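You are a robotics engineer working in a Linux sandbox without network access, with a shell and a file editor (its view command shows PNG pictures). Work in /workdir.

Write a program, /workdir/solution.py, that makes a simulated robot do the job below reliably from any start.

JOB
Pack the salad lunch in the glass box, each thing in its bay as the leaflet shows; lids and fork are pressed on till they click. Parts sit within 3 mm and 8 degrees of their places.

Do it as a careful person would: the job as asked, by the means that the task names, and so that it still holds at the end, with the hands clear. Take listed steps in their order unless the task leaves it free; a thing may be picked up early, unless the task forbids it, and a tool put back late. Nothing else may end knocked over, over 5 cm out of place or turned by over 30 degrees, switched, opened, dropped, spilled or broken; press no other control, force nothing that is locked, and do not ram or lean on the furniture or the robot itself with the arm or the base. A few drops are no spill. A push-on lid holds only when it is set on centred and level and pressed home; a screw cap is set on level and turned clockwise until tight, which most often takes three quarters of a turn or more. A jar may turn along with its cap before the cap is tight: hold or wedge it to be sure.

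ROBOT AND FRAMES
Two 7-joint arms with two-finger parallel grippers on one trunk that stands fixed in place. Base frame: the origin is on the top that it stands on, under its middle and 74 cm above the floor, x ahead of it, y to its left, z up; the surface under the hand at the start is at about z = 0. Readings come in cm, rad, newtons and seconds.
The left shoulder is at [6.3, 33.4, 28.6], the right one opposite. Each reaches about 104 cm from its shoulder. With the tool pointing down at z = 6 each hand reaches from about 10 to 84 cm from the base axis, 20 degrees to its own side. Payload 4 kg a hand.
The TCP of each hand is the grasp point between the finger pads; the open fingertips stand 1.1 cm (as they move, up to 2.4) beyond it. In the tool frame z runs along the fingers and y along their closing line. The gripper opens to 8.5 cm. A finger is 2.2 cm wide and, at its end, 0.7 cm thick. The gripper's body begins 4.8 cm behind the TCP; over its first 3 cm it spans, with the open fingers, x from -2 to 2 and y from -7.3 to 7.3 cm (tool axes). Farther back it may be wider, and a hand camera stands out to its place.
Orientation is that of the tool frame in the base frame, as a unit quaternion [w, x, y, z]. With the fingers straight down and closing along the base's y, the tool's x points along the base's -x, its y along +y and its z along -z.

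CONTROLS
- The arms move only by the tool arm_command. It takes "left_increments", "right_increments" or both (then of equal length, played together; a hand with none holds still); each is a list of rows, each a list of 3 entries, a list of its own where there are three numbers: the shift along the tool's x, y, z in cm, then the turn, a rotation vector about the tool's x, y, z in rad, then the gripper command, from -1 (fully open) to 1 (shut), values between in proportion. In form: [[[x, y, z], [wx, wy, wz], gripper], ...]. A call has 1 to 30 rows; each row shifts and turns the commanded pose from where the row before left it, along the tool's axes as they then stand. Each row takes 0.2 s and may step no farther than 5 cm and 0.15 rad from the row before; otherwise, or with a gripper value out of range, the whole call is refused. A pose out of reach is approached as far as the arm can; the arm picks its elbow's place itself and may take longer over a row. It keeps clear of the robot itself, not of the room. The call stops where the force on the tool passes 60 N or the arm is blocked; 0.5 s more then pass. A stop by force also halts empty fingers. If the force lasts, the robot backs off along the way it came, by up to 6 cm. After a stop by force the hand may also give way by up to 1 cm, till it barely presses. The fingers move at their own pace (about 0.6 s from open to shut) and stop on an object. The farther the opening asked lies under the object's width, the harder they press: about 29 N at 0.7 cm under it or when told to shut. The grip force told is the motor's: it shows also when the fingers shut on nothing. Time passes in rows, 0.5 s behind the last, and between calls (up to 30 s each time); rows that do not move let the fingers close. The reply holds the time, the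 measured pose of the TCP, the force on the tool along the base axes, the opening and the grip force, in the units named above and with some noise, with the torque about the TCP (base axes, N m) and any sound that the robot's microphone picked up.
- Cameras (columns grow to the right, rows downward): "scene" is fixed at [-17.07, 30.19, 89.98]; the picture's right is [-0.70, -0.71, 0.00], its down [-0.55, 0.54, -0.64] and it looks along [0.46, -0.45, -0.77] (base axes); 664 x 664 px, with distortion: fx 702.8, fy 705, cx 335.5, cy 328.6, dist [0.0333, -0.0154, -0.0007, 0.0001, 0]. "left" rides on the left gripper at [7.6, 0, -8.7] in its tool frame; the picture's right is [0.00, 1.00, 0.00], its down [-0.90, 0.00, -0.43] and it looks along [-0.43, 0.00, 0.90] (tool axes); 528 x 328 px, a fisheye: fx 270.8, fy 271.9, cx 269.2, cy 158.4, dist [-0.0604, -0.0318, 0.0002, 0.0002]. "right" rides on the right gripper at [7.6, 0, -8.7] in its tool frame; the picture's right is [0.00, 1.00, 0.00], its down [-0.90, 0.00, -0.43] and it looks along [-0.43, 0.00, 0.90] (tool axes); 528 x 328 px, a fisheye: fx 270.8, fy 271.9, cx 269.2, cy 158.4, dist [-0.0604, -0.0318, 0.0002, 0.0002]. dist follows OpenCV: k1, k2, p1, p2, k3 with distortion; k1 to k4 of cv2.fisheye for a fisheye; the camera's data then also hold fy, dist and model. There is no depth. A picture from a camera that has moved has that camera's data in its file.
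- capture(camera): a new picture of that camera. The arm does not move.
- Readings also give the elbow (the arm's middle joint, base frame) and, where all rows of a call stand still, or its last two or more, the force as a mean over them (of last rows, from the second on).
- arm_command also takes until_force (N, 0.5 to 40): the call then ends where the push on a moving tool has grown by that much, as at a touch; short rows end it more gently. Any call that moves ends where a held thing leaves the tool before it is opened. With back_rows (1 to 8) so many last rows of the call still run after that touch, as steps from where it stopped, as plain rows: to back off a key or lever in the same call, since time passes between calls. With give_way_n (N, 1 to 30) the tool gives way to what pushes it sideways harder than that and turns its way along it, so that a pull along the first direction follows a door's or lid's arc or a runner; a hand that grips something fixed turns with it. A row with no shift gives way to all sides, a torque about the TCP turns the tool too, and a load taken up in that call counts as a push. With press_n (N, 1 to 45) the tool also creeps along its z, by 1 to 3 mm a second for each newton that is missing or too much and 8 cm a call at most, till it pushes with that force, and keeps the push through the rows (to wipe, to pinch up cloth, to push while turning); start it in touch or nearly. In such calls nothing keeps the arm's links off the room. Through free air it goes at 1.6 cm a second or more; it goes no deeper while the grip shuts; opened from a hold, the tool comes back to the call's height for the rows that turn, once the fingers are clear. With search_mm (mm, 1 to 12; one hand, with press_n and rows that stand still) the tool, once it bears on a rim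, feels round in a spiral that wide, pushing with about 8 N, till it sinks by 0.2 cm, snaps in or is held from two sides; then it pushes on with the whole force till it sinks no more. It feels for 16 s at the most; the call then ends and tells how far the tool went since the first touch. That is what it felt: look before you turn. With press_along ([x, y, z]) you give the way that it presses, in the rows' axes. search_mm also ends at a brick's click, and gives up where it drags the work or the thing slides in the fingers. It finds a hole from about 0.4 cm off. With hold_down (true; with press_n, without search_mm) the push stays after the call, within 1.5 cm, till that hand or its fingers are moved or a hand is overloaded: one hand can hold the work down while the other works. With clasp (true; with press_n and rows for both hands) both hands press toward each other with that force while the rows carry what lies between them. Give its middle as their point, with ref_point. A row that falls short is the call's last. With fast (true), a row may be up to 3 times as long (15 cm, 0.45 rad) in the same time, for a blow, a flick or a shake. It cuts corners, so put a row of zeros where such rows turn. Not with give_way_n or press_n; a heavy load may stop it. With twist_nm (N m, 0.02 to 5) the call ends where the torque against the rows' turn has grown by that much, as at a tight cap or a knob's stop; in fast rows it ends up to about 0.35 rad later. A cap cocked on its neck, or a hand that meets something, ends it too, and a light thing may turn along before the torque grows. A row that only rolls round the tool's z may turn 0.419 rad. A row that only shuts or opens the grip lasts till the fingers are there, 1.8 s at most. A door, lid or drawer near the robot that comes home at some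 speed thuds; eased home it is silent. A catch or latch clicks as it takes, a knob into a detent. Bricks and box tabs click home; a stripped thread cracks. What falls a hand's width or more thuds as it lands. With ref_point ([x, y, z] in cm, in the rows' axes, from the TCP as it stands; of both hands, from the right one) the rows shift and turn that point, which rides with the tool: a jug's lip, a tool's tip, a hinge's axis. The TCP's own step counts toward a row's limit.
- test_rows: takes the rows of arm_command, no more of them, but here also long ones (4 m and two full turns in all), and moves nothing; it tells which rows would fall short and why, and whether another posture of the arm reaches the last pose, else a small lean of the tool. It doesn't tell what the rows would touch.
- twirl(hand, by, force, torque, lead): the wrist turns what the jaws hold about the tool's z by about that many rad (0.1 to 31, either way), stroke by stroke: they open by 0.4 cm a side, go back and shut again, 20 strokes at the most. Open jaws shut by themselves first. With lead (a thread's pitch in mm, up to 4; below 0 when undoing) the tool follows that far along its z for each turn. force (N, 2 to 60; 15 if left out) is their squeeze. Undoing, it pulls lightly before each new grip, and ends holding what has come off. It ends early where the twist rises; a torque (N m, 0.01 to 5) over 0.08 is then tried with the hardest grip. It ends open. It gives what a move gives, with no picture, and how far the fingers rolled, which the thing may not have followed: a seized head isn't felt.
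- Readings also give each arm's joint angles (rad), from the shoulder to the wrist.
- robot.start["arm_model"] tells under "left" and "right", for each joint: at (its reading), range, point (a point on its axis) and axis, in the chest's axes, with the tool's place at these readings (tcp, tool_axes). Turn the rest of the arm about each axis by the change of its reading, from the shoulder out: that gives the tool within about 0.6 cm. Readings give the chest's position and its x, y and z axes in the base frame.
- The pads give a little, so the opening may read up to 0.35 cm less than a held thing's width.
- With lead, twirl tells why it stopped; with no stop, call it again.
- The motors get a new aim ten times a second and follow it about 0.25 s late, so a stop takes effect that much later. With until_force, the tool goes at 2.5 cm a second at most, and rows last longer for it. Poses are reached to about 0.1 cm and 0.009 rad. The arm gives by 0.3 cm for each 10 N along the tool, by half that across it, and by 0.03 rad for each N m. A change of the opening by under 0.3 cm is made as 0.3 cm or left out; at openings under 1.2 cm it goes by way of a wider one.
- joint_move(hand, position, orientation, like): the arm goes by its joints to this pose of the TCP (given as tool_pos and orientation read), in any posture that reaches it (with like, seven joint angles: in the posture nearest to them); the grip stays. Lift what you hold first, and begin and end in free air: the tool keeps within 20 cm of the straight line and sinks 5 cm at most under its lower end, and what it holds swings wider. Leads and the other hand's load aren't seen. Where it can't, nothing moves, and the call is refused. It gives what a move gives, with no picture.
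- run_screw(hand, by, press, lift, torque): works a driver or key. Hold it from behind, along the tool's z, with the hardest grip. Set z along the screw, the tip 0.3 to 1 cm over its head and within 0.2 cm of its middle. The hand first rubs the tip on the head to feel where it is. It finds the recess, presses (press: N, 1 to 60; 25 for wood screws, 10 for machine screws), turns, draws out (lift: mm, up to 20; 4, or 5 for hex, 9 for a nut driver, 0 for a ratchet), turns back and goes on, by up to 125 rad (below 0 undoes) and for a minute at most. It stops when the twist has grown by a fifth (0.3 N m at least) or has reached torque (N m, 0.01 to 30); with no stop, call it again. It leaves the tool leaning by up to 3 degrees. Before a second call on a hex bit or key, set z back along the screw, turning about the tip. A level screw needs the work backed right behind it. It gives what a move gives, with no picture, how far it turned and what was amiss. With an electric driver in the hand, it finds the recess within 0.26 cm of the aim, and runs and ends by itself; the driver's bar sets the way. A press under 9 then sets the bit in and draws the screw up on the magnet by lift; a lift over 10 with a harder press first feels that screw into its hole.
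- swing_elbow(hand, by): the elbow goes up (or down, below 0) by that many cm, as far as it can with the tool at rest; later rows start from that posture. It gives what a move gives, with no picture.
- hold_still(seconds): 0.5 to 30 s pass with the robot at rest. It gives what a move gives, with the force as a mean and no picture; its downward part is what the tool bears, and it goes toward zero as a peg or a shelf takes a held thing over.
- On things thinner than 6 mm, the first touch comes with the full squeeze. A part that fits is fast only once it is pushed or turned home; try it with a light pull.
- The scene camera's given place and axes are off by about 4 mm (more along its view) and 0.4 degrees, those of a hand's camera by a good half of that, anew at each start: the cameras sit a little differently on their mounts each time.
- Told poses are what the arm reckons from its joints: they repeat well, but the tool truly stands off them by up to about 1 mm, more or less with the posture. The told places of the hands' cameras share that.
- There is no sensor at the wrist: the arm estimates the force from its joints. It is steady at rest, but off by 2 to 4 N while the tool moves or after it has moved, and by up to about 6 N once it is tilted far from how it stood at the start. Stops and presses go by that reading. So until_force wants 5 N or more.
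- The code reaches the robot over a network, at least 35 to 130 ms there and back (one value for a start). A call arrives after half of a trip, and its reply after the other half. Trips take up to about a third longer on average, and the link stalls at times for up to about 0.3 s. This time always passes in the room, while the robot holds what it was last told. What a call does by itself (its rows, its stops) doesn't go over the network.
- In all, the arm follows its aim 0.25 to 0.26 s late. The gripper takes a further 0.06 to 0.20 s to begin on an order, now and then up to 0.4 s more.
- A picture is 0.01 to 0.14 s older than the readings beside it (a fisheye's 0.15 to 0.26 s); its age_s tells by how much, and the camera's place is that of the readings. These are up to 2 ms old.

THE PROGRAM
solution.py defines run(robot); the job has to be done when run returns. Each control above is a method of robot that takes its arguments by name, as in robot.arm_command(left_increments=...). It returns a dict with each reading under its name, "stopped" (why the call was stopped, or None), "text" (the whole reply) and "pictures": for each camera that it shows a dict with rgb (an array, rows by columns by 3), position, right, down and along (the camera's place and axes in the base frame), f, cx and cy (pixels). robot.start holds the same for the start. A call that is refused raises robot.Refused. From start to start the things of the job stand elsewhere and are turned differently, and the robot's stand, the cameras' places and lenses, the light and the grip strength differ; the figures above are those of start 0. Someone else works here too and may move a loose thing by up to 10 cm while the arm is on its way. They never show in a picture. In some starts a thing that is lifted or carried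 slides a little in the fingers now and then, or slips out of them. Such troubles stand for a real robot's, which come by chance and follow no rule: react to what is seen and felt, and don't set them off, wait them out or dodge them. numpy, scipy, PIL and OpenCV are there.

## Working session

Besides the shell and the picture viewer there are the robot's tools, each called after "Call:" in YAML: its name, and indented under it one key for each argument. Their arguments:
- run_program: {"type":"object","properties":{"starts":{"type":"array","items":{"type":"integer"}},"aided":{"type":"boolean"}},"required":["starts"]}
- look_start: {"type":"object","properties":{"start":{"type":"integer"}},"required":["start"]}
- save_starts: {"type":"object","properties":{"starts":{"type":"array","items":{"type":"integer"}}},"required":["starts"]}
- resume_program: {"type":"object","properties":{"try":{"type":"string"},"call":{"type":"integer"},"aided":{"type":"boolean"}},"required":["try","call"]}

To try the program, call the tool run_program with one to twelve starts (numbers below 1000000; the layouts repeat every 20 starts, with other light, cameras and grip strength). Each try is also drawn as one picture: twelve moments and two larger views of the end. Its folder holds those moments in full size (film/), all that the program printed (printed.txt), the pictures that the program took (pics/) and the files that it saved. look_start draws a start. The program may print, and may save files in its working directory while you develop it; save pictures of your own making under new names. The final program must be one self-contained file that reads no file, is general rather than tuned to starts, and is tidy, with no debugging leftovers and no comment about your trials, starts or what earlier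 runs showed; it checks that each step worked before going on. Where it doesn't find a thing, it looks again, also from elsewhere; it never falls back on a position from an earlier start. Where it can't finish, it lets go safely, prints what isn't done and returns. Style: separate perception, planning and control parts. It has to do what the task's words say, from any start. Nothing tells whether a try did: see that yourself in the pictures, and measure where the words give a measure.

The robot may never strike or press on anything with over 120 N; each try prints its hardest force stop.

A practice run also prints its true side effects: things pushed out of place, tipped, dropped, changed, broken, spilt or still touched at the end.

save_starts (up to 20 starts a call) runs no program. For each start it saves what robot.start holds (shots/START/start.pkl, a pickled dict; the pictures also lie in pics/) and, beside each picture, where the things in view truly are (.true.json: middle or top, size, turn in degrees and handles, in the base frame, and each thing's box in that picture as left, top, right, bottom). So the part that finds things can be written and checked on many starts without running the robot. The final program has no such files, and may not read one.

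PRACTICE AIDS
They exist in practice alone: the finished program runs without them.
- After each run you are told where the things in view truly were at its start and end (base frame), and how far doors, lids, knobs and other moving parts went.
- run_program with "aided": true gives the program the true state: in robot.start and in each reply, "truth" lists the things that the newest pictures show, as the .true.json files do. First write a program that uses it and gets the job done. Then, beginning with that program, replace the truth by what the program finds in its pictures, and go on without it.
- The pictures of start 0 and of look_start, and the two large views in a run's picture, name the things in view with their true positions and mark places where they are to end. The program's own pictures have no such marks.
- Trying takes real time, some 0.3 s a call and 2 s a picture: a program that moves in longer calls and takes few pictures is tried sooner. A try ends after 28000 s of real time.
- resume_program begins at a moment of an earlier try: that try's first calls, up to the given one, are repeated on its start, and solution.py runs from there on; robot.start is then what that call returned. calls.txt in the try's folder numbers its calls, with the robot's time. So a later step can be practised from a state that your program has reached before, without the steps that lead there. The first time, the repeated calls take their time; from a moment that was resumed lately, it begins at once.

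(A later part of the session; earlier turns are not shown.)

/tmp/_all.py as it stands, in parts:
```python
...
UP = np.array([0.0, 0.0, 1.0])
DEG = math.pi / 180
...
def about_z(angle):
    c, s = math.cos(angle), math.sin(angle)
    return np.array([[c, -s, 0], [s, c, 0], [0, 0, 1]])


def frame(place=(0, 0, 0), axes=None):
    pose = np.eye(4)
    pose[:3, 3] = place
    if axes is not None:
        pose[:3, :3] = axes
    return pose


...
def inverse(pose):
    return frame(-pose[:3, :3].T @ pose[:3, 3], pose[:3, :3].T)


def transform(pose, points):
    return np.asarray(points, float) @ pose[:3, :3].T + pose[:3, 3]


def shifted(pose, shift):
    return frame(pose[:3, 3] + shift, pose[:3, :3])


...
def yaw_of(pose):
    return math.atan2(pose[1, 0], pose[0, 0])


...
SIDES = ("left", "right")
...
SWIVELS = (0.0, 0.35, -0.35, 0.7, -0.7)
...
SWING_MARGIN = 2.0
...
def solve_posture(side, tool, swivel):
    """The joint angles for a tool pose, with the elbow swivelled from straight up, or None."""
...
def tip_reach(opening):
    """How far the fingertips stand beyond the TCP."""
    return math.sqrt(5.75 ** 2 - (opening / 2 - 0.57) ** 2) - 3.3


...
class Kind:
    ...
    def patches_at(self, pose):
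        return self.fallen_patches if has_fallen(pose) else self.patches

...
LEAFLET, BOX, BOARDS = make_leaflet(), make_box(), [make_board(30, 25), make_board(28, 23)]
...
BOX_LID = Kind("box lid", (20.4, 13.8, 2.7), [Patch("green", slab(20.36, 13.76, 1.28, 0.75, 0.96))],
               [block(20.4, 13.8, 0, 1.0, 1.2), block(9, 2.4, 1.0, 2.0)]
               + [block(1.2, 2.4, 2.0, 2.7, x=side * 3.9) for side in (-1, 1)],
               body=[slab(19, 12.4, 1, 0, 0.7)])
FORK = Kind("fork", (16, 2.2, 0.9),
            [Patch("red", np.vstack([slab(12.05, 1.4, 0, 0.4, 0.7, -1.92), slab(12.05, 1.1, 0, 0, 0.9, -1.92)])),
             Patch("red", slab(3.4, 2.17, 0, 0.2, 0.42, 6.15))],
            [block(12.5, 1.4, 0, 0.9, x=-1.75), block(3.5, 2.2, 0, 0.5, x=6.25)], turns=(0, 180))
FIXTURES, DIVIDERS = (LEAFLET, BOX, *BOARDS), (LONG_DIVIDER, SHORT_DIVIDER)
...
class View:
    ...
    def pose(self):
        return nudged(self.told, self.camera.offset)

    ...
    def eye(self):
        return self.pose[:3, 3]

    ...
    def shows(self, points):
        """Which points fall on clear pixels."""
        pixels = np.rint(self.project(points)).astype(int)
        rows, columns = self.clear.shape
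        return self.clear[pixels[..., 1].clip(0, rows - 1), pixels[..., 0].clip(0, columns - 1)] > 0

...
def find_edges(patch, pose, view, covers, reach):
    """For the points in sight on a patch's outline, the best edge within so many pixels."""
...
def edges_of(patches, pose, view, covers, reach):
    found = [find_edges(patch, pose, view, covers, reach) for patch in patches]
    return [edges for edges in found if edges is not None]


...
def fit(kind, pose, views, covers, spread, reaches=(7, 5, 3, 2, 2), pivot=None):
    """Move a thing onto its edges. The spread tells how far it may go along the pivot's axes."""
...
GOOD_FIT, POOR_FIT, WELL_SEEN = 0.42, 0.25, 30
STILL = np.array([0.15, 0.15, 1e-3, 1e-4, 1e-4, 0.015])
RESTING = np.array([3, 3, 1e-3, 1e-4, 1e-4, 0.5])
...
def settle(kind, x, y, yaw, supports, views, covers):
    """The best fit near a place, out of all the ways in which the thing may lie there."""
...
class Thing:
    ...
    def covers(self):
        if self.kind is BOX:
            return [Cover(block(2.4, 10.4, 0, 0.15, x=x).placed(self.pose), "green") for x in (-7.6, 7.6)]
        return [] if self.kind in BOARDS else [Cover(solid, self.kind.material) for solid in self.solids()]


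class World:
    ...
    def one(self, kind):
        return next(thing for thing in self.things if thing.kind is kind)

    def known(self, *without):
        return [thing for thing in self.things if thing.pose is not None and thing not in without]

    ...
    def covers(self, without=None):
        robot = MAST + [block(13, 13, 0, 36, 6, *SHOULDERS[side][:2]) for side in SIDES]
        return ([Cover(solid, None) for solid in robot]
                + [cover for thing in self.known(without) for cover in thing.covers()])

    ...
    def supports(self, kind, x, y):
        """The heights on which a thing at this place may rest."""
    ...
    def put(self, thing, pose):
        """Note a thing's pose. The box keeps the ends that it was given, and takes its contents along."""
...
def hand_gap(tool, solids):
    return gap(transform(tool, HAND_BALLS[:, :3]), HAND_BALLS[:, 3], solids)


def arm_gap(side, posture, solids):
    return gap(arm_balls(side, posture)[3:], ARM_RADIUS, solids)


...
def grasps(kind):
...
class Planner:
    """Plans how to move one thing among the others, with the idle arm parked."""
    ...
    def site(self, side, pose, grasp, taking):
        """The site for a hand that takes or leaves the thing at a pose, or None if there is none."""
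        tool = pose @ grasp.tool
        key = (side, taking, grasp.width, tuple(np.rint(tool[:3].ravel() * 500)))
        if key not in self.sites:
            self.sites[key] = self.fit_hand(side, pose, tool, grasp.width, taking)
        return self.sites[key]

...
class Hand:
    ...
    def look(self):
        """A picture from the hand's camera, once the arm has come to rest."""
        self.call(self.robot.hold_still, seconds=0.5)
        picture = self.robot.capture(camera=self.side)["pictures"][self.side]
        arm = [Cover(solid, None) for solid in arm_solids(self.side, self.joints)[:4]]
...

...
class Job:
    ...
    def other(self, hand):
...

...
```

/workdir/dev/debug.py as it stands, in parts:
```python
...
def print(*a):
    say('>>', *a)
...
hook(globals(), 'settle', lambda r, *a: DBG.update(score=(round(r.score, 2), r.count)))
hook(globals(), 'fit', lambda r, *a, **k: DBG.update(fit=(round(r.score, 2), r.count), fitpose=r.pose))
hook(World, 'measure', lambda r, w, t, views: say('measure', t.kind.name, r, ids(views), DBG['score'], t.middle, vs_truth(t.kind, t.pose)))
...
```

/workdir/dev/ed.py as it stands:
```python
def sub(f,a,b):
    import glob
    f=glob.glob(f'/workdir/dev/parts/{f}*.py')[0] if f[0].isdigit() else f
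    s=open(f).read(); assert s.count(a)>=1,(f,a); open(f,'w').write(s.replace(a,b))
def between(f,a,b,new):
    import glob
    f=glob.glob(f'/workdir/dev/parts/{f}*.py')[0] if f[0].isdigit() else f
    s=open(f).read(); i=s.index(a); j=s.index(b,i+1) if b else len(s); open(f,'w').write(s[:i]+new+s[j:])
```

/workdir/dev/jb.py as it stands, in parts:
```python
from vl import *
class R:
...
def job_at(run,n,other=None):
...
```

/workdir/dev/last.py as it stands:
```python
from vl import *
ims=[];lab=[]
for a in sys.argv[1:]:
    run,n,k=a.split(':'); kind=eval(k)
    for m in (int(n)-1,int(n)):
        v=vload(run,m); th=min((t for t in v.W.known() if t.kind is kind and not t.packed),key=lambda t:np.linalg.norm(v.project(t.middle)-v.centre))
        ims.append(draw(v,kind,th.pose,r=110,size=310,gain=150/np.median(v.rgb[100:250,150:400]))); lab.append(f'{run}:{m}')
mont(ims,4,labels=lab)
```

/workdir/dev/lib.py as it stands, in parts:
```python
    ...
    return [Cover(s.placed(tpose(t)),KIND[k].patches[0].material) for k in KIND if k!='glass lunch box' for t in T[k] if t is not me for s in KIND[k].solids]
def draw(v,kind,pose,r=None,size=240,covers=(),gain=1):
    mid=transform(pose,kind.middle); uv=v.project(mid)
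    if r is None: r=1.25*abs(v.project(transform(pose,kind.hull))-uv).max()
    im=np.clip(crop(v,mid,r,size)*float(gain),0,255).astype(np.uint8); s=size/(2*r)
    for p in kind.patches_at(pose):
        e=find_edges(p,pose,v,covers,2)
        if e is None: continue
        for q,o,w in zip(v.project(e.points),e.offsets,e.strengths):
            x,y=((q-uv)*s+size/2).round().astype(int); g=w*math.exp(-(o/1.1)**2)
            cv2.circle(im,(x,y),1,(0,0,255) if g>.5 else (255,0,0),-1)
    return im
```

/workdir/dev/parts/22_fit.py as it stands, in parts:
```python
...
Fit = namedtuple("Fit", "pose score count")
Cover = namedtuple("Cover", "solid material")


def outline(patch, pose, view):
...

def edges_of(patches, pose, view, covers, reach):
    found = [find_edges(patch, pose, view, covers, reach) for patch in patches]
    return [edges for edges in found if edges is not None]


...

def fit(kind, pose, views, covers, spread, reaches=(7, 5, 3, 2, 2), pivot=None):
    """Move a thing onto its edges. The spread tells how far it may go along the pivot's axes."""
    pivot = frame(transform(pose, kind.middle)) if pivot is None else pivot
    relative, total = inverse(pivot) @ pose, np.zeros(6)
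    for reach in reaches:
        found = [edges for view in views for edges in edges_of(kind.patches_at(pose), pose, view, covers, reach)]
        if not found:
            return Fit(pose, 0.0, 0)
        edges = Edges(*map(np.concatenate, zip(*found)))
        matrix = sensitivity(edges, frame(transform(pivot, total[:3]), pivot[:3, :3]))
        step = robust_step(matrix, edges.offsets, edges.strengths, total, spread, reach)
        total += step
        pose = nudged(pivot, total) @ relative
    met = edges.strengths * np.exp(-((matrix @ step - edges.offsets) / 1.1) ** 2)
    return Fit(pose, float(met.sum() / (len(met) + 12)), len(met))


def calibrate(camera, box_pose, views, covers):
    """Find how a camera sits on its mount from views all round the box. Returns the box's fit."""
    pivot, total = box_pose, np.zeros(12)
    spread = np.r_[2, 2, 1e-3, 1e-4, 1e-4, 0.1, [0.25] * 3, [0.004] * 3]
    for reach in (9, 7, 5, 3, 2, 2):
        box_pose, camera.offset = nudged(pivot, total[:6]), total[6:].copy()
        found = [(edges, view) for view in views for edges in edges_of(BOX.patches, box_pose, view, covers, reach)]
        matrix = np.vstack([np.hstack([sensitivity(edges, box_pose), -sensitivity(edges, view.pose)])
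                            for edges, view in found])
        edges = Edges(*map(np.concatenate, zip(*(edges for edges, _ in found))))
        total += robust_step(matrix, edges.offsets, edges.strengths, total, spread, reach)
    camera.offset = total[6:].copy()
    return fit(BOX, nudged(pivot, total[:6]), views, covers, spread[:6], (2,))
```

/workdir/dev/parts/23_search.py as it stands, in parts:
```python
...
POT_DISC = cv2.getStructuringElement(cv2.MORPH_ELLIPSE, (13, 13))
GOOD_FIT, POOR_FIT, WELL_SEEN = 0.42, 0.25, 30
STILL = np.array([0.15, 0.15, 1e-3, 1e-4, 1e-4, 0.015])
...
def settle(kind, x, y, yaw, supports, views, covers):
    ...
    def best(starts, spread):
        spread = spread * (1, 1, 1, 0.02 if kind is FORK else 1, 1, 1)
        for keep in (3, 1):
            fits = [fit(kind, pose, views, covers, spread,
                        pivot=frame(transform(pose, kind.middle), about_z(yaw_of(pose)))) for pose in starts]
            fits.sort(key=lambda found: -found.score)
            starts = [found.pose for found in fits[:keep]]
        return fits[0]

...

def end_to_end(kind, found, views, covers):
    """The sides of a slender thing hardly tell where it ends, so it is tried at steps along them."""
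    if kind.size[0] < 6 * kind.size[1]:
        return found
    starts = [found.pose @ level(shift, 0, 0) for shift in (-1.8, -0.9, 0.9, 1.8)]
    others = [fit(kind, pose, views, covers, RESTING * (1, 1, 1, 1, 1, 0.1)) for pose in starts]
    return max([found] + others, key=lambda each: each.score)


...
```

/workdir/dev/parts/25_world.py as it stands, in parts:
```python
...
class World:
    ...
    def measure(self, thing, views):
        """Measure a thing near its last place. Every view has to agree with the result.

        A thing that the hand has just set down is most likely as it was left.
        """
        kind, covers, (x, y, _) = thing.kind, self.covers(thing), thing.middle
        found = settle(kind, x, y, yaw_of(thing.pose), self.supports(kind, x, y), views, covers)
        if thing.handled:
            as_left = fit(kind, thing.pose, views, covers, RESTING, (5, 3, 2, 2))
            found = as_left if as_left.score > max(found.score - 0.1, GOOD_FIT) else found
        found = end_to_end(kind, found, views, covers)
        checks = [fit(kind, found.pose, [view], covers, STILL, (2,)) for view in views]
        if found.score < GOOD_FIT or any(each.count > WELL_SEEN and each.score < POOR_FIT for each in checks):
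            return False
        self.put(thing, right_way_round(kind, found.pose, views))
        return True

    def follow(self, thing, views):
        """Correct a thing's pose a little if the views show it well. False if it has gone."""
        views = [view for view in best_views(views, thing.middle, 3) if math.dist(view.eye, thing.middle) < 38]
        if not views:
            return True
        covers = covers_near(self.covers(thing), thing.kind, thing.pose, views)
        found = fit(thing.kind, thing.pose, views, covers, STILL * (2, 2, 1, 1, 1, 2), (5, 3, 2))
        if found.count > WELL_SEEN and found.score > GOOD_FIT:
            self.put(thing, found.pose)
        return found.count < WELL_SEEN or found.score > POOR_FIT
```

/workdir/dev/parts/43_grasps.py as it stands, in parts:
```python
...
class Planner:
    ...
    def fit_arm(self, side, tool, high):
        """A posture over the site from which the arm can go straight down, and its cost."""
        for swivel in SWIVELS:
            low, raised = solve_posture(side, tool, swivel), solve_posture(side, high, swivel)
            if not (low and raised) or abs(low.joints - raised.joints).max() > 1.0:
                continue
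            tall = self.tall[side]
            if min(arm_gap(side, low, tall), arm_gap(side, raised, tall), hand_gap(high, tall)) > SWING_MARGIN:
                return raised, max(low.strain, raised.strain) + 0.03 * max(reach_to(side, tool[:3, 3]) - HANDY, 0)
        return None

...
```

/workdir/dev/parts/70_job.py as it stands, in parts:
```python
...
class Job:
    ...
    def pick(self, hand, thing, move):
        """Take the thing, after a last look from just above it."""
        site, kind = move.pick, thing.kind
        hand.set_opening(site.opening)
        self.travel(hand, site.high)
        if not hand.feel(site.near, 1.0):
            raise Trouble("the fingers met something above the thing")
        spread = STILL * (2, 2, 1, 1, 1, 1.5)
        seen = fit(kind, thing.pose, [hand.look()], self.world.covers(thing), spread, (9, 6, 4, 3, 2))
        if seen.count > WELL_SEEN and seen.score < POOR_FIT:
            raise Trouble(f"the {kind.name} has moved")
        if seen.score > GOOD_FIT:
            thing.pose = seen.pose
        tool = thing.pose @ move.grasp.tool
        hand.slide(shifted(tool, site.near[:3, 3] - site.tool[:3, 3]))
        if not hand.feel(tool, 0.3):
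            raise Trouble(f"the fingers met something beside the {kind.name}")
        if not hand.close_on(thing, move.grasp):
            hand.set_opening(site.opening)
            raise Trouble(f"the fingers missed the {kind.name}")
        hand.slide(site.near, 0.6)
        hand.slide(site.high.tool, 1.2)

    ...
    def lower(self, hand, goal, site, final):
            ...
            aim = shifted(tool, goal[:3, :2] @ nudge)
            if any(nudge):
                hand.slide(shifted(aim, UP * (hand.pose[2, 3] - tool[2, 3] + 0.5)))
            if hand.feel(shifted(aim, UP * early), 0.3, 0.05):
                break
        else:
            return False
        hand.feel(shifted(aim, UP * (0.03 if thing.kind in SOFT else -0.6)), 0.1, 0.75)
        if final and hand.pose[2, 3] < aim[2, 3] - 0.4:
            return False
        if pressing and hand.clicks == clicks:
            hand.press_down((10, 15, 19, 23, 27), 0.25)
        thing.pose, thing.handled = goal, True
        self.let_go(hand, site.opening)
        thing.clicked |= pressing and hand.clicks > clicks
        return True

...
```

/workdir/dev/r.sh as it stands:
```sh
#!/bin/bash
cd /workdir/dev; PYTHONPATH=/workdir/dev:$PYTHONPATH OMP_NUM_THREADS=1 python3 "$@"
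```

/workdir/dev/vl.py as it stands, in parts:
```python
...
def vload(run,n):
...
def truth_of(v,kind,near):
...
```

```bash
cd /workdir/runs; for s in 15 16 17 4 5 18 19 13; do echo "== $s"; awk '/measure short/{exit} {print}' 023_start$s/log.txt | grep -E "measure long|grip|let go|follow" | cut -c1-130; done
```

```text
== 15
#65 measure long divider True [17, 18] (0.68, 183) [34.4  49.37  3.6 ] err [-0.   -0.03 -0.  ] y-0 t0/0
#73   grip True 1.13 26.0 last look 19 (0.48, 100) err [-0.3 -0.  -0. ] y-0 t0/0
#79   follow glass box True [20] (0.89, 168) err [-0.06  0.   -0.05] y0 t0/0
#83   let go off [ 0.18 -0.31  1.46] 1.13 25.8
#93 measure long divider True [21, 22] (0.68, 190) [29.62 10.74  5.77] err [ 0.02  0.04 -0.03] y-0 t30/31
#99 measure long divider True [21, 22, 23, 24] (0.69, 356) [29.62 10.73  5.77] err [ 0.02  0.03 -0.03] y-0 t30/31
#110   grip True 1.13 25.8 last look 25 (0.65, 96) err [ 0.19 -0.19 -0.03] y-1 t30/31
#116   follow glass box True [26] (0.89, 178) err [-0.07 -0.14 -0.05] y-0 t0/0
#120   let go off [-0.04  0.07  0.47] 1.13 26.3
#130 measure long divider True [27, 28] (0.68, 176) [28.87 10.9   3.1 ] err [-0.13 -0.2  -0.  ] y-0 t0/0
== 16
#64 measure long divider True [17, 18] (0.7, 185) [29.91 42.94  3.6 ] err [ 0.01 -0.06 -0.  ] y-0 t0/0
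#72   grip True 1.12 41.5 last look 19 (0.48, 100) err [-0.4   0.09 -0.  ] y-0 t0/0
#78   follow glass box True [20] (0.91, 188) err [ 0.   -0.12 -0.05] y1 t0/0
#82   let go off [ 0.02 -0.1   1.7 ] 1.12 42.3
#92 measure long divider True [21, 22] (0.71, 191) [23.92  2.44  5.59] err [ 0.02 -0.26 -0.21] y1 t151/30
#98 measure long divider True [21, 22, 23, 24] (0.72, 353) [23.88  2.5   5.67] err [-0.02 -0.2  -0.13] y1 t29/30
#106   grip True 1.17 41.9 last look 25 (0.63, 98) err [ 0.09 -0.18 -0.13] y1 t29/30
#112   follow glass box True [26] (0.86, 190) err [-0.01 -0.16 -0.05] y1 t0/0
#115   let go off [ 0.01  0.05 -0.12] 1.12 42.0
#125 measure long divider True [27, 28] (0.6, 180) [23.9   3.01  3.1 ] err [-0.1  -0.19 -0.  ] y1 t0/0
== 17
#65 measure long divider True [17, 18] (0.71, 181) [36.61 49.15  3.6 ] err [-0.09 -0.05 -0.  ] y-0 t0/0
#73   grip True 1.12 33.8 last look 19 (0.52, 100) err [-0.55 -0.05 -0.  ] y-0 t0/0
#79   follow glass box True [20] (0.89, 183) err [-0.01  0.06 -0.05] y-0 t0/0
#83   let go off [ 0.15 -0.02  1.34] 1.12 33.7
#93 measure long divider True [21, 22] (0.73, 188) [28.1   9.95  5.9 ] err [-0.1   0.05  0.1 ] y-1 t31/30
#99 measure long divider True [21, 22, 23, 24] (0.68, 343) [28.2   9.97  5.89] err [-0.    0.07  0.09] y-1 t31/30
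#107   grip True 1.16 33.9 last look 25 (0.77, 82) err [0.08 0.09 0.09] y-1 t31/30
#113   follow glass box True [26] (0.88, 184) err [-0.01  0.05 -0.05] y-0 t0/0
#117   let go off [ 0.09 -0.02  1.75] 1.16 33.9
#127 measure long divider True [27, 28] (0.71, 186) [27.95  9.96  5.79] err [-0.05  0.06  0.09] y-0 t31/29
#133 measure long divider True [27, 28, 29, 30] (0.67, 339) [28.    9.98  5.79] err [-0.    0.08  0.09] y-0 t31/29
#141   grip True 1.16 33.8 last look 31 (0.72, 82) err [-0.1   0.15  0.09] y-0 t31/29
#147   follow glass box True [32] (0.89, 174) err [-0.    0.04 -0.05] y-0 t0/0
#150   let go off [0.04 0.04 0.07] 1.12 33.6
#160 measure long divider True [33, 34] (0.64, 177) [27.65  9.98  3.1 ] err [-0.05  0.08  0.  ] y0 t0/0
== 4
#64 measure long divider True [17, 18] (0.75, 177) [33.48 44.11  3.6 ] err [-0.02  0.01  0.  ] y0 t0/0
#72   grip True 1.12 28.2 last look 19 (0.62, 100) err [-0.03  0.01  0.  ] y0 t0/0
#78   follow glass box True [20] (0.9, 170) err [-0.   -0.04 -0.05] y0 t0/0
#81   let go off [ 0.04 -0.02  0.03] 1.12 27.8
#91 measure long divider True [21, 22] (0.65, 173) [23.27  6.74  3.1 ] err [-0.03 -0.06 -0.  ] y0 t0/0
== 5
#64 measure long divider True [17, 18] (0.58, 176) [31.69 40.59  3.6 ] err [-0.01 -0.01  0.  ] y-0 t0/0
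#72   grip True 1.16 37.5 last look 19 (0.49, 100) err [-0.03  0.    0.  ] y-0 t0/0
#78   follow glass box True [20] (0.81, 176) err [-0.01  0.01 -0.05] y0 t0/0
#81   let go off [-0.02 -0.02 -0.  ] 1.13 37.7
#91 measure long divider True [21, 22] (0.67, 175) [29.5   5.07  3.1 ] err [ 0.   -0.03  0.  ] y0 t0/0
== 18
#63 measure long divider True [17, 18] (0.67, 182) [33.87 43.48  3.6 ] err [-0.03 -0.02 -0.  ] y0 t0/0
#71   grip True 1.12 35.7 last look 19 (0.54, 100) err [-0.   -0.02 -0.  ] y-0 t0/0
#77   follow glass box True [20] (0.87, 183) err [-0.07 -0.   -0.05] y-0 t0/0
#80   let go off [-0.    0.02 -0.  ] 1.12 35.4
#90 measure long divider True [21, 22] (0.75, 179) [25.23  4.87  3.1 ] err [ 0.03 -0.03  0.  ] y0 t0/0
== 19
#64 measure long divider True [17, 18] (0.69, 176) [33.91 43.49  3.6 ] err [ 0.01 -0.01 -0.  ] y0 t0/0
#72   grip True 1.12 33.7 last look 19 (0.57, 100) err [ 0.02  0.   -0.  ] y0 t0/0
#78   follow glass box True [20] (0.87, 168) err [ 0.06  0.07 -0.05] y1 t0/0
#81   let go off [-0.03  0.01 -0.01] 1.12 33.5
#91 measure long divider True [21, 22] (0.67, 173) [26.83  2.28  3.1 ] err [ 0.03 -0.02 -0.  ] y0 t0/0
== 13
#63 measure long divider True [17, 18] (0.66, 182) [28.2  40.68  3.6 ] err [-0.   -0.02 -0.  ] y-0 t0/0
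#71   grip True 1.13 31.3 last look 19 (0.56, 100) err [ 0.02 -0.01 -0.  ] y-0 t0/0
#77   follow glass box True [20] (0.8, 187) err [ 0.04 -0.   -0.05] y-1 t0/0
#80   let go off [-0.02 -0.01 -0.03] 1.13 30.6
#90 measure long divider True [21, 22] (0.63, 179) [26.05 -4.46  3.1 ] err [ 0.05 -0.06  0.  ] y0 t0/0
```

```bash
cd /workdir/dev; ls ../runs/023_start16/v*.pkl | tail -1; cat > /tmp/a.py <<'E'
from jb import *
J,v=job_at('023_start16',125); W=J.world; th=W.one(FORK); P=Planner(W,th)
print(th.middle,yaw_of(th.pose)/DEG,[r.pose[:2,3] for r in W.rails])
for side in SIDES:
  for g in grasps(FORK):
    tool=th.pose@g.tool; s=P.site(side,th.pose,g,True)
    lean=math.acos(-tool[2,2])/DEG
    if abs(transform(g.tool,(0,0,tip_reach(1.4)))[2]-.17)<.05 and side=='right':
        high=shifted(tool,UP*11); out=[]
        for sw in SWIVELS:
            a,b=solve_posture(side,tool,sw),solve_posture(side,high,sw)
            out.append('x' if not(a and b) else f"{min(arm_gap(side,a,P.tall[side]),arm_gap(side,b,P.tall[side])):.0f}")
        if set(out)!={'x'}: print(side,tool[:3,3].round(1),tool[:3,2].round(2),tool[:3,0].round(1),out,round(hand_gap(high,P.tall[side]),1),round(hand_gap(tool,P.solids),1),round(hand_gap(tool,P.floors),1),s is not None)
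E
./r.sh /tmp/a.py
```

```text
../runs/023_start16/v122.pklTraceback (most recent call last):
  File "/tmp/a.py", line 2, in <module>
    J,v=job_at('023_start16',125); W=J.world; th=W.one(FORK); P=Planner(W,th)
        ~~~~~~^^^^^^^^^^^^^^^^^^^
  File "/workdir/dev/jb.py", line 5, in job_at
    v=vload(run,n); r=R(); r.start=pickle.load(open(f'/workdir/shots/0/start.pkl','rb')); J=Job(r); J.world=v.W
  File "/workdir/dev/vl.py", line 4, in vload
    d=pickle.load(open(f'/workdir/runs/{run}/v{n:03d}.pkl','rb')); pic=dict(d['pic']); pic['rgb']=cv2.imdecode(pic['rgb'],1)
                  ~~~~^^^^^^^^^^^^^^^^^^^^^^^^^^^^^^^^^^^^^^^^^^
FileNotFoundError: [Errno 2] No such file or directory: '/workdir/runs/023_start16/v125.pkl'
```

```bash
cd /workdir/dev; sed -i "s/,125)/,122)/" /tmp/a.py; ./r.sh /tmp/a.py | head -30
```

```text
[18.779 38.826  1.651] -96.32496654933273 []
right [18.8 39.4  3.8] [ 0.02  0.14 -0.99] [0.1 1.  0.1] ['1', '1', '0', '1', '-2'] 1.7 3.0 6.4 False
right [18.8 39.4  3.8] [ 0.02  0.14 -0.99] [-0.1 -1.  -0.1] ['x', 'x', 'x', 'x', '-2'] 0.4 1.7 6.4 False
right [18.8 39.1  3.7] [ 0.03  0.27 -0.96] [0.1 1.  0.3] ['1', '1', '-1', '1', '-5'] 1.3 2.2 6.2 False
right [18.8 39.1  3.7] [ 0.03  0.27 -0.96] [-0.1 -1.  -0.3] ['x', 'x', '-1', '1', '-5'] 0.7 1.9 6.2 False
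right [18.8 38.8  3.7] [ 0.04  0.4  -0.91] [0.1 0.9 0.4] ['2', '2', '-2', '2', '-7'] 1.4 1.5 5.9 False
right [18.8 38.8  3.7] [ 0.04  0.4  -0.91] [-0.1 -0.9 -0.4] ['x', 'x', '-2', '2', '-7'] 1.4 1.5 5.3 False
right [18.6 37.1  3.8] [ 0.02  0.14 -0.99] [0.1 1.  0.1] ['1', '1', '0', '1', '-3'] 1.3 1.6 6.4 False
right [18.6 37.1  3.8] [ 0.02  0.14 -0.99] [-0.1 -1.  -0.1] ['x', 'x', 'x', 'x', '-3'] 0.7 1.6 6.4 False
right [19.  40.5  3.8] [ 0.02  0.14 -0.99] [0.1 1.  0.1] ['1', '1', '0', '1', '-1'] 2.1 3.6 6.4 False
right [18.6 36.8  3.7] [ 0.03  0.27 -0.96] [0.1 1.  0.3] ['2', '2', '-1', '2', '-6'] 1.0 1.0 6.2 False
right [18.6 36.8  3.7] [ 0.03  0.27 -0.96] [-0.1 -1.  -0.3] ['x', 'x', '-1', '2', '-6'] 1.0 1.0 6.2 False
right [18.9 40.3  3.7] [ 0.03  0.27 -0.96] [0.1 1.  0.3] ['1', '1', '-0', '1', '-4'] 1.3 2.7 6.2 False
right [18.9 40.3  3.7] [ 0.03  0.27 -0.96] [-0.1 -1.  -0.3] ['x', 'x', '-0', 'x', '-4'] 0.5 1.7 6.2 False
right [18.5 36.6  3.7] [ 0.04  0.4  -0.91] [0.1 0.9 0.4] ['3', '3', '-2', '3', '-7'] 0.6 0.6 5.9 False
right [18.5 36.6  3.7] [ 0.04  0.4  -0.91] [-0.1 -0.9 -0.4] ['x', 'x', '-2', '3', '-7'] 0.6 0.6 5.3 False
right [18.9 40.   3.7] [ 0.04  0.4  -0.91] [0.1 0.9 0.4] ['2', '2', '-2', '2', '-6'] 1.4 2.2 5.9 False
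right [18.9 40.   3.7] [ 0.04  0.4  -0.91] [-0.1 -0.9 -0.4] ['x', 'x', '-2', '2', '-6'] 1.1 2.2 5.3 False
right [19.2 42.8  3.7] [ 0.03  0.27 -0.96] [0.1 1.  0.3] ['1', '1', '0', '1', '-2'] 1.6 3.1 6.2 False
right [19.2 42.8  3.7] [ 0.03  0.27 -0.96] [-0.1 -1.  -0.3] ['x', 'x', 'x', 'x', '-2'] 0.5 1.8 6.2 False
right [19.2 42.5  3.7] [ 0.04  0.4  -0.91] [0.1 0.9 0.4] ['1', '1', '-1', '1', '-5'] 1.4 2.7 5.9 False
right [19.2 42.5  3.7] [ 0.04  0.4  -0.91] [-0.1 -0.9 -0.4] ['x', 'x', '-1', '1', '-5'] 0.6 1.7 5.3 False
```

```bash
cd /workdir/dev; cat mk.sh; cat x2.py | head -40; for r in 022_start2 022_start9 022_start15; do echo == $r; grep -m1 -B2 -A1 "plan .* None" ../runs/$r/log.txt | cut -c1-170; done; ./r.sh last.py 022_start2:66:LONG_DIVIDER 022_start9:66:LONG_DIVIDER 022_start15:94:SHORT_DIVIDER 021_start9:29:LONG_DIVIDER
```

```text
#!/bin/bash
cd /workdir/dev; cat parts/[0-9]*.py $1 > ../solution.py; python3 -m py_compile ../solution.py
# drop experiment: natural drops or deliberate flips, then pictures
def run(robot):
    job = DBG['job'] = Job(Spy(robot)); rng = np.random.default_rng(int(robot.start['left_tool_pos'][0]*100))
    job.get_ready(); w = job.world
    for place in LEAFLET_STEPS:
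        try:
            thing = job.choose(place); kind = thing.kind
            goals = alike_poses(kind, w.box.pose @ level(0,0,7) if place.holder is not BOX else job.goal_of(place))
            side = min(SIDES, key=lambda s: reach_to(s, thing.middle)); hand = job.take_turn(side)
            job.locate(hand, thing)
            P = Planner(w, thing); picks = [(g.cost + s.cost, g, s) for g in grasps(kind)[:300] if (s := P.site(side, thing.pose, g, True))]
            _, g, s = min(picks, key=lambda e: e[0]); p0 = thing.middle
            job.pick(hand, thing, Move(side, g, s, None, None))
            flip = FLIP and kind not in DIVIDERS + (BOX_LID,)
            if flip:
                x, y, z = P.free_spots()[0]; best = None
                for ang in rng.permutation([100, 125, 140]) if kind in (LETTUCE, FORK) else (140, 125, 110):
                    for yaw in rng.permutation(np.arange(0, 360, 20)):
                        tool = frame((x, y, 9), tool_axes(yaw*DEG, ang*DEG*0+88*DEG) @ about_z(rng.choice([0.5,-0.5,1.57,-1.57,0])))
                        tool = frame((x, y, 13), tool_axes(yaw*DEG, min(ang,115)*DEG*rng.choice([1,-1])))
                        ps = postures(side, tool)
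                        if ps and clearances(side, ps[0].joints, hand.points(), TABLE + w.solids(thing) + MAST + list(COLUMNS.values())).min() > .8: best = Stop(tool, ps[0]); break
                    if best: break
                if best:
                    up = shifted(best.tool, UP*10); job.travel(hand, Stop(up, postures(side, up)[0])); hand.slide(best.tool)
                else: say('no flip pose')
                hand.thing = None; hand.set_opening(8.5); hand.slide(shifted(hand.aim, UP*12))
            else:
                f = rng.uniform(.15, 1.0); d = (goals[0][:3, 3] - p0) * (1, 1, 0) * f; n = max(2, int(np.linalg.norm(d) / 4) + 1)
                step = (d / n @ hand.aim[:3, :3]).tolist(); op = float(np.clip(1 - 2 * (g.width + .9) / 8.5, -1, 1))
                hand.play([[step, [0, 0, 0], hand.grip]] * (n - 2) + [[step, [0, 0, 0], op]] * 3); hand.aim = hand.pose; hand.thing = None; hand.set_opening(8.5)
            at = hand.pose[:3, 3].copy(); hand.call(hand.robot.hold_still, seconds=1.5)
            thing.pose = None; thing.packed = True
            ts = []
            for v in job.look_round(hand, at * (1, 1, 0) + UP * 2, 1, 36, (14, 24)):
                ts = [t for t in DBG['truth'] if t['name'] == TNAME[kind]]
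            if not ts: say('LOST', kind.name); continue
            t = min(ts, key=lambda t: math.dist(t['centre'][:2], at[:2])); c = np.array(t['centre'])
            used = []; vs = job.look_round(hand, c, 2, 22, (24, 34, 14), used) + job.look_round(hand, c, 2, 22, (44, 34, 24), used)
            say('DROP', kind.name, 'flip' if flip else 'nat', ids(vs), 'from', p0, 'at', at, t, 'in box', transform(inverse(w.box.pose), c))
== 022_start2
#79 >> Trying again, since it slipped out.
#89 search long divider True [20, 21, 22] [33.19 40.84  2.31] err [0.09 0.04 0.01] y1 t63/65
#89 plan long divider None 1.8s
#96 measure long divider True [23, 24] (0.86, 111) [33.18 40.76  2.37] err [ 0.08 -0.04  0.07] y0 t64/65
== 022_start9
#76 >> Trying again, since it slipped out.
#86 search long divider True [20, 21, 22] [30.65  1.09  1.19] err [ 0.05 -0.01  0.09] y0 t63/66
#86 plan long divider None 3.0s
#93 measure long divider True [23, 24] (0.78, 200) [30.63  1.11  1.14] err [0.03 0.01 0.04] y0 t64/66
== 022_start15
#246 >> Trying again, since it slipped out.
#256 search short divider True [48, 49, 50] [32.25 36.19  2.05] err [-0.05 -0.01  0.15] y-0 t105/104
#256 plan short divider None 2.1s
#263 measure short divider True [51, 52] (0.76, 176) [32.24 36.17  2.02] err [-0.06 -0.03  0.12] y-0 t74/104Traceback (most recent call last):
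  File "/workdir/dev/last.py", line 7, in <module>
    ims.append(draw(v,kind,th.pose,r=110,size=310,gain=150/np.median(v.rgb[100:250,150:400]))); lab.append(f'{run}:{m}')
               ~~~~^^^^^^^^^^^^^^^^^^^^^^^^^^^^^^^^^^^^^^^^^^^^^^^^^^^^^^^^^^^^^^^^^^^^^^^^^^
  File "/workdir/dev/lib.py", line 48, in draw
    e=find_edges(p,pose,v,covers,2)
  File "/tmp/_all.py", line 580, in find_edges
    for cover in covers + view.covers:
                 ~~~~~~~^~~~~~~~~~~~~
TypeError: can only concatenate tuple (not "list") to tuple
```

View /tmp/m.png

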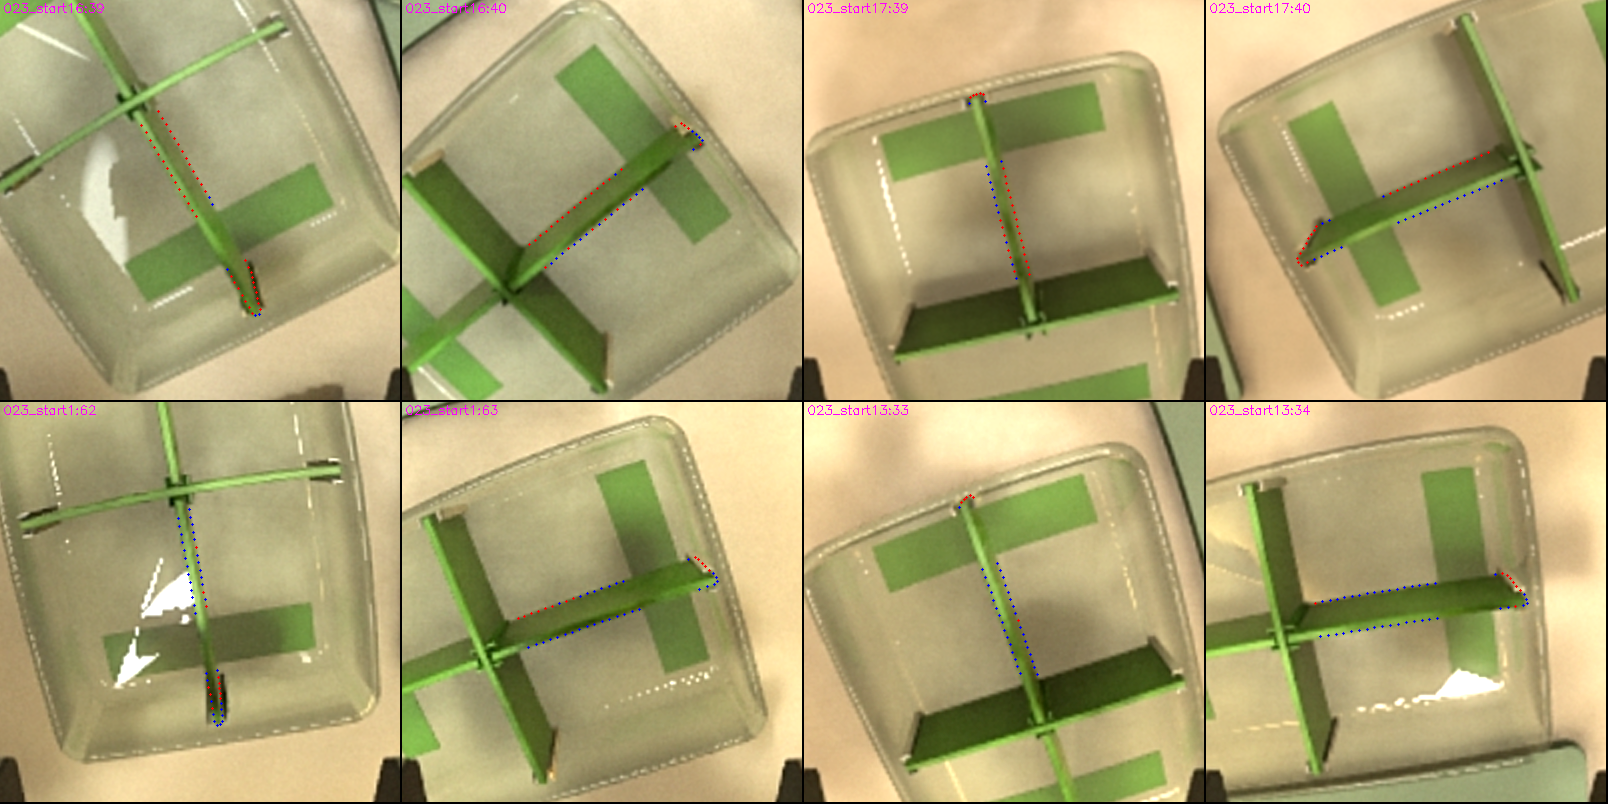

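```bash
cd /workdir/dev; cp -r parts /tmp/parts_0930; sed -i 's/covers=(),gain/covers=[],gain/' lib.py; cat > /tmp/e.py <<'E'
from ed import *
sub('22','''def fit(kind, pose, views, covers, spread, reaches=(7, 5, 3, 2, 2), pivot=None):
    """Move a thing onto its edges. The spread tells how far it may go along the pivot's axes."""
    pivot = frame(transform(pose, kind.middle)) if pivot is None else pivot
    relative, total = inverse(pivot) @ pose, np.zeros(6)
    for reach in reaches:
        found = [edges for view in views for edges in edges_of(kind.patches_at(pose), pose, view, covers, reach)]
''','''def fit(kind, pose, views, covers, spread, reaches=(7, 5, 3, 2, 2), riders=()):
    """Move a thing, and the riders that are fast to it, onto their edges.

    The spread tells how far it may go and turn, along its length, across it and upward.
    """
    pivot = frame(transform(pose, kind.middle), about_z(yaw_of(pose)))
    relative, total = inverse(pivot) @ pose, np.zeros(6)
    parts = [Rider(kind, np.eye(4), covers), *riders]
    for reach in reaches:
        found = [edges for view in views for part in parts
                 for edges in edges_of(part.kind, pose @ part.place, view, part.covers, reach)]
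''')
sub('22','''def edges_of(patches, pose, view, covers, reach):
    found = [find_edges(patch, pose, view, covers, reach) for patch in patches]''','''def edges_of(kind, pose, view, covers, reach):
    found = [find_edges(patch, pose, view, covers, reach) for patch in kind.patches_at(pose)]''')
sub('22','edges_of(BOX.patches, box_pose','edges_of(BOX, box_pose')
sub('22','''Cover = namedtuple("Cover", "solid material")
''','''Cover = namedtuple("Cover", "solid material")
Rider = namedtuple("Rider", "kind place covers")
''')
sub('23','''            fits = [fit(kind, pose, views, covers, spread,
                        pivot=frame(transform(pose, kind.middle), about_z(yaw_of(pose)))) for pose in starts]
            fits.sort(key=lambda found: -found.score)
''','''            fits = sorted((fit(kind, pose, views, covers, spread) for pose in starts), key=lambda found: -found.score)
''')
sub('23','''def end_to_end(''','''def refit(kind, pose, views, covers, spread, reaches, riders=()):
    """A fit near a pose that is well known. The ends of a divider show too little to move it by."""
    return fit(kind, pose, views, covers, np.r_[0.01, spread[1:]] if kind in DIVIDERS else spread, reaches, riders)


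def end_to_end(''')
between('25','''        kind, covers, (x, y, _) = thing.kind, self.covers(thing), thing.middle''','''        self.put(thing, right_way_round''','''        kind, covers, (x, y, _) = thing.kind, self.covers(thing), thing.middle
        found = settle(kind, x, y, yaw_of(thing.pose), self.supports(kind, x, y), views, covers)
        found, enough = end_to_end(kind, found, views, covers), GOOD_FIT
        if thing.handled:
            as_left = refit(kind, thing.pose, views, covers, RESTING, (5, 3, 2, 2))
            if as_left.score > max(found.score - (0.25 if kind in DIVIDERS else 0.1), FAIR_FIT):
                found, enough = as_left, FAIR_FIT
        checks = [fit(kind, found.pose, [view], covers, STILL, (2,)) for view in views]
        if found.score < enough or any(each.count > WELL_SEEN and each.score < enough / 2 for each in checks):
            return False
''')
sub('23','GOOD_FIT, POOR_FIT, WELL_SEEN = 0.42, 0.25, 30','GOOD_FIT, FAIR_FIT, POOR_FIT, WELL_SEEN = 0.42, 0.33, 0.25, 30')
sub('25','''        found = fit(thing.kind, thing.pose, views, covers, STILL * (2, 2, 1, 1, 1, 2), (5, 3, 2))
''','''        riders = [Rider(other.kind, inverse(thing.pose) @ other.pose, self.covers(other)) for other in self.known()
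                  if thing is self.box and other.packed and other.kind in DIVIDERS]
        found = refit(thing.kind, thing.pose, views, covers, STILL * (2, 2, 1, 1, 1, 2), (5, 3, 2), riders)
''')
sub('25','''        """Correct a thing's pose a little if the views show it well. False if it has gone."""''','''        """Correct a thing's pose a little if the views show it well. False if it has gone.

        The dividers that sit in the box show where it is when its strips are covered.
        """''')
sub('70','seen = fit(kind, thing.pose, [hand.look()]','seen = refit(kind, thing.pose, [hand.look()]')
sub('70','if final and hand.pose[2, 3] < aim[2, 3] - 0.4:','if pressing and hand.pose[2, 3] < aim[2, 3] - 0.4:')
sub('43','hand_gap(high, tall)) > SWING_MARGIN:','hand_gap(high, tall)) > SWING_MARGIN / 2:')
E
python3 - < /tmp/e.py; sed -i "s/^hook(globals(), 'fit'/hook(globals(), 'refit'/" debug.py
./r.sh last.py 022_start2:66:LONG_DIVIDER 022_start9:66:LONG_DIVIDER 022_start15:94:SHORT_DIVIDER 021_start9:29:LONG_DIVIDER
cat > /tmp/b.py <<'E'
from vl import *
# box follow with riders, against truth, on all views of the late steps
for run in sorted(glob.glob('/workdir/runs/023_*')):
    r=run.split('/')[-1]; out=[]; N=len(glob.glob(run+'/v*.pkl'))
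    for n in range(30,N):
        v=vload(r,n); W=v.W; b=W.box
        if sum(t.packed for t in W.things)<6 or W.one(BOX_LID).packed or 'check_hold' not in v.d['caller'] and 'locate' not in v.d['caller']: continue
        if v.thing: v.thing.pose=v.tool@v.d['held']
        if not v.shows(b.middle) or math.dist(v.eye,b.middle)>38: continue
        t=truth_of(v,BOX,b.middle)
        if not t: continue
        cov=W.covers(b); riders=[Rider(o.kind,inverse(b.pose)@o.pose,W.covers(o)) for o in W.known() if o.packed and o.kind in DIVIDERS]
        f=refit(BOX,b.pose,[v],cov,STILL*(2,2,1,1,1,2),(5,3,2),riders); e=transform(f.pose,BOX.middle)-t['centre']
        out.append(f"{v.side[0]}{'h' if v.thing else ''}{f.count}:{f.score:.1f}:{e[0]*100:.0f},{e[1]*100:.0f}")
    print(r[4:],' '.join(out[-22:]))
E
./r.sh /tmp/b.py
```

```text
start0 l187:0.5:-1,-2 l187:0.5:0,-0 r39:0.3:19,8 r156:0.4:9,6 r156:0.7:10,6 r158:0.3:7,9 r162:0.7:9,9 r154:0.5:8,6 r148:0.7:8,5 r157:0.4:8,6 r155:0.7:11,4 r154:0.5:8,9 r153:0.7:11,1 rh144:0.5:12,6 r195:0.6:12,6 r146:0.7:11,6 rh0:0.0:13,5 r0:0.0:13,5 r0:0.0:13,5
start1 r64:0.5:3,2 r57:0.5:14,-4 r176:0.5:-0,12 r212:0.6:-3,9 l163:0.6:11,1 l176:0.7:10,-2 r163:0.6:0,14 r158:0.6:-1,11 r156:0.5:2,12 r177:0.6:-3,10 rh0:0.0:-4,10 r0:0.0:-4,10 r0:0.0:-4,10
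start13 r108:0.5:10,-0 l186:0.4:7,1 l176:0.6:8,1 r51:0.4:31,-27 rh102:0.4:11,11 r164:0.6:6,10 r157:0.7:10,10 rh136:0.6:8,12 r174:0.5:10,10 r156:0.7:11,11 rh155:0.6:10,9 r190:0.6:8,9 r158:0.7:11,12 r43:0.3:1,19 rh0:0.0:10,10 r0:0.0:10,10 r0:0.0:10,10
start15 lh201:0.5:-6,6 l229:0.6:-3,5 l173:0.7:-6,10 lh196:0.5:-7,5 l208:0.6:-5,7 l167:0.6:-5,4 l157:0.5:-8,8 l152:0.7:-6,8 lh201:0.5:-7,9 l203:0.5:-6,7 l174:0.5:-7,8 rh108:0.3:28,-12 r174:0.5:-3,-9 r174:0.6:-1,-21 r196:0.6:-4,-24 r157:0.7:-0,-15 rh99:0.3:-9,-16 r151:0.5:-7,-7 r152:0.7:-0,-14 rh0:0.0:-4,-29 r0:0.0:-4,-29 r0:0.0:-4,-29
start16 lh199:0.5:-1,-6 l214:0.6:-1,-8 l199:0.6:-8,-16 lh102:0.3:-1,8 l167:0.5:-7,-9 l193:0.5:-12,-12 lh91:0.4:-4,-1 l166:0.5:-7,-3 l176:0.6:-15,4 rh112:0.3:12,-6 r159:0.5:1,-2 r185:0.6:1,-1 rh0:0.0:2,-2 r0:0.0:2,-2 r0:0.0:2,-2
start17 r85:0.4:19,-6 rh197:0.6:17,-0 r218:0.5:15,-1 r179:0.6:17,5 l163:0.6:2,8 l197:0.5:-6,14 rh145:0.5:19,-2 r171:0.5:16,-2 r145:0.6:16,4 r157:0.6:12,4 r143:0.6:15,2 rh0:0.0:11,-0 r0:0.0:11,-0 r0:0.0:11,-0
start18 lh194:0.6:-5,-2 l224:0.6:-7,1 l182:0.6:-8,2 l163:0.6:-4,-1 l169:0.6:-9,4 rh110:0.3:13,-18 r160:0.5:-5,-11 r173:0.6:-3,-12 rh0:0.0:-4,-12 r0:0.0:-4,-12 r0:0.0:-4,-12
start19 l95:0.6:1,11 l121:0.5:3,-0 lh198:0.6:3,4 l223:0.6:3,3 l187:0.5:6,7 l156:0.5:2,2 l191:0.6:5,4 l166:0.6:3,5 l199:0.5:7,2 lh193:0.5:7,1 l201:0.5:8,1 l151:0.6:11,2 rh153:0.6:-1,-0 r190:0.6:-5,1 r150:0.5:3,3 rh0:0.0:-3,1 r0:0.0:-3,1 r0:0.0:-3,1
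start4 r107:0.5:0,-8 r120:0.6:-1,-7 r91:0.4:-2,-14 r188:0.4:4,-13 r212:0.6:2,-13 lh100:0.4:0,-4 l161:0.6:3,-3 l161:0.7:1,-5 l159:0.6:4,-6 l156:0.6:4,-9 rh107:0.3:14,-30 r163:0.5:5,-16 r175:0.6:5,-14 rh0:0.0:1,-10 r0:0.0:1,-10 r0:0.0:1,-10
start5 lh198:0.6:2,-0 l211:0.6:3,1 l196:0.5:3,-4 l160:0.6:3,1 l170:0.6:3,-2 l158:0.6:2,0 l151:0.5:-6,-2 l149:0.5:3,-6 l127:0.3:3,1 rh94:0.2:23,-17 r161:0.5:8,-2 r190:0.7:6,-5 rh0:0.0:5,-3 r0:0.0:5,-3 r0:0.0:5,-3Traceback (most recent call last):
  File "/workdir/dev/last.py", line 6, in <module>
    v=vload(run,m); th=min((t for t in v.W.known() if t.kind is kind and not t.packed),key=lambda t:np.linalg.norm(v.project(t.middle)-v.centre))
                       ~~~^^^^^^^^^^^^^^^^^^^^^^^^^^^^^^^^^^^^^^^^^^^^^^^^^^^^^^^^^^^^^^^^^^^^^^^^^^^^^^^^^^^^^^^^^^^^^^^^^^^^^^^^^^^^^^^^^^^^^^^
ValueError: min() iterable argument is empty
```

View /tmp/m.png

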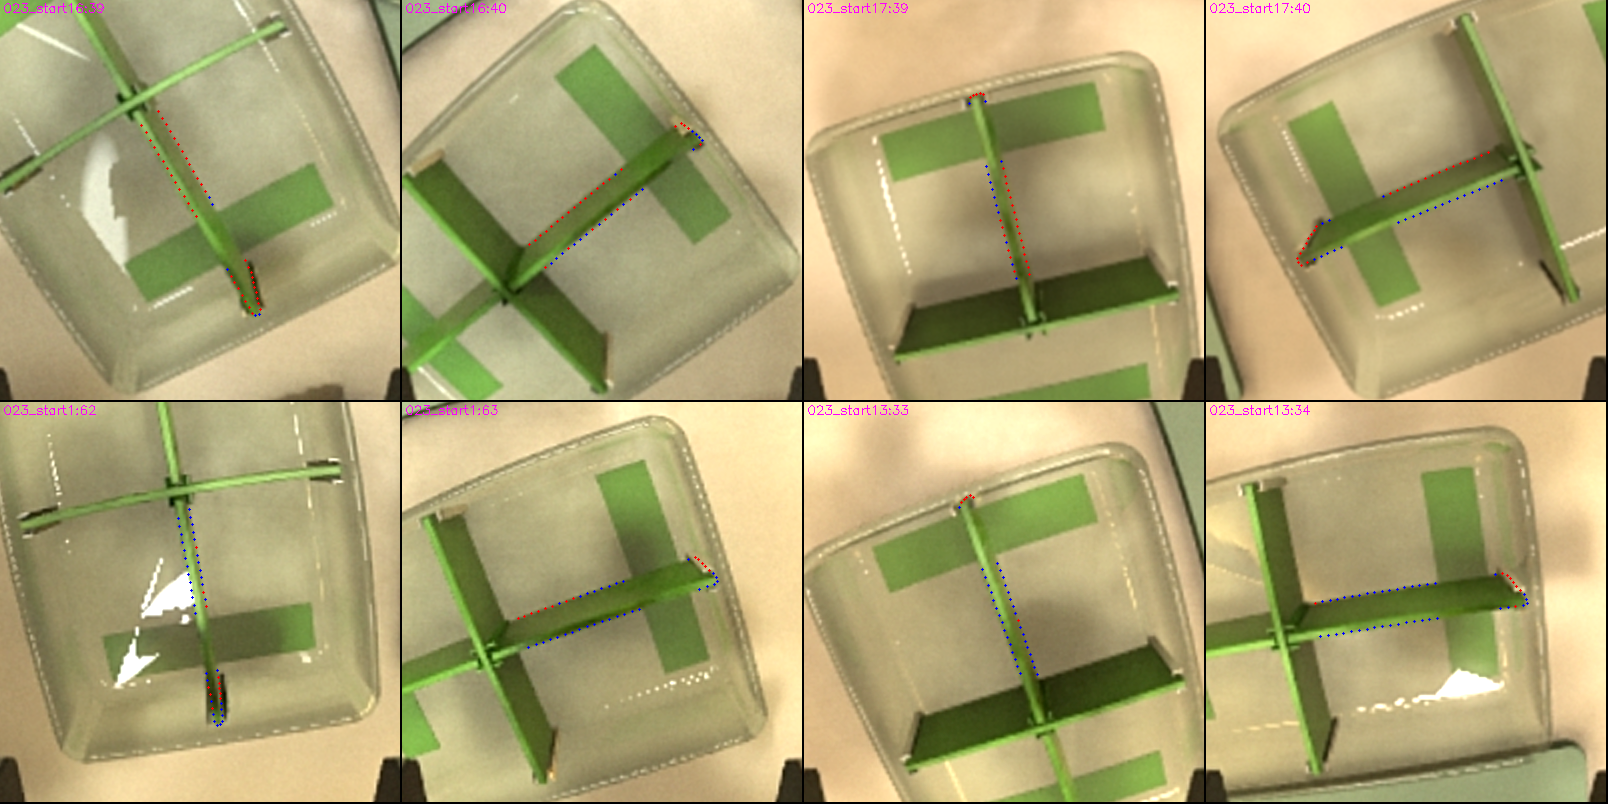

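```bash
cd /workdir/dev; cat > /tmp/e.py <<'E'
from ed import *
between('25','''        found = refit(thing.kind, thing.pose, views, covers, STILL * (2, 2''',None,'''        for spread, reaches in ((STILL * (2, 2, 1, 1, 1, 2), (5, 3, 2)), (RESTING, (12, 9, 6, 4, 3, 2))):
            found = refit(thing.kind, thing.pose, views, covers, spread, reaches, riders)
            if found.count < WELL_SEEN:
                return True
            if found.score > GOOD_FIT:
                self.put(thing, found.pose)
            if found.score > POOR_FIT:
                return True
        return found.score > POOR_FIT / 2 and thing is self.box
''')
E
python3 - < /tmp/e.py; ./r.sh last.py 022_start2:24:LONG_DIVIDER 022_start9:24:LONG_DIVIDER 022_start15:52:SHORT_DIVIDER 023_start1:38:LONG_DIVIDER && echo ok
```

```text
ok
```

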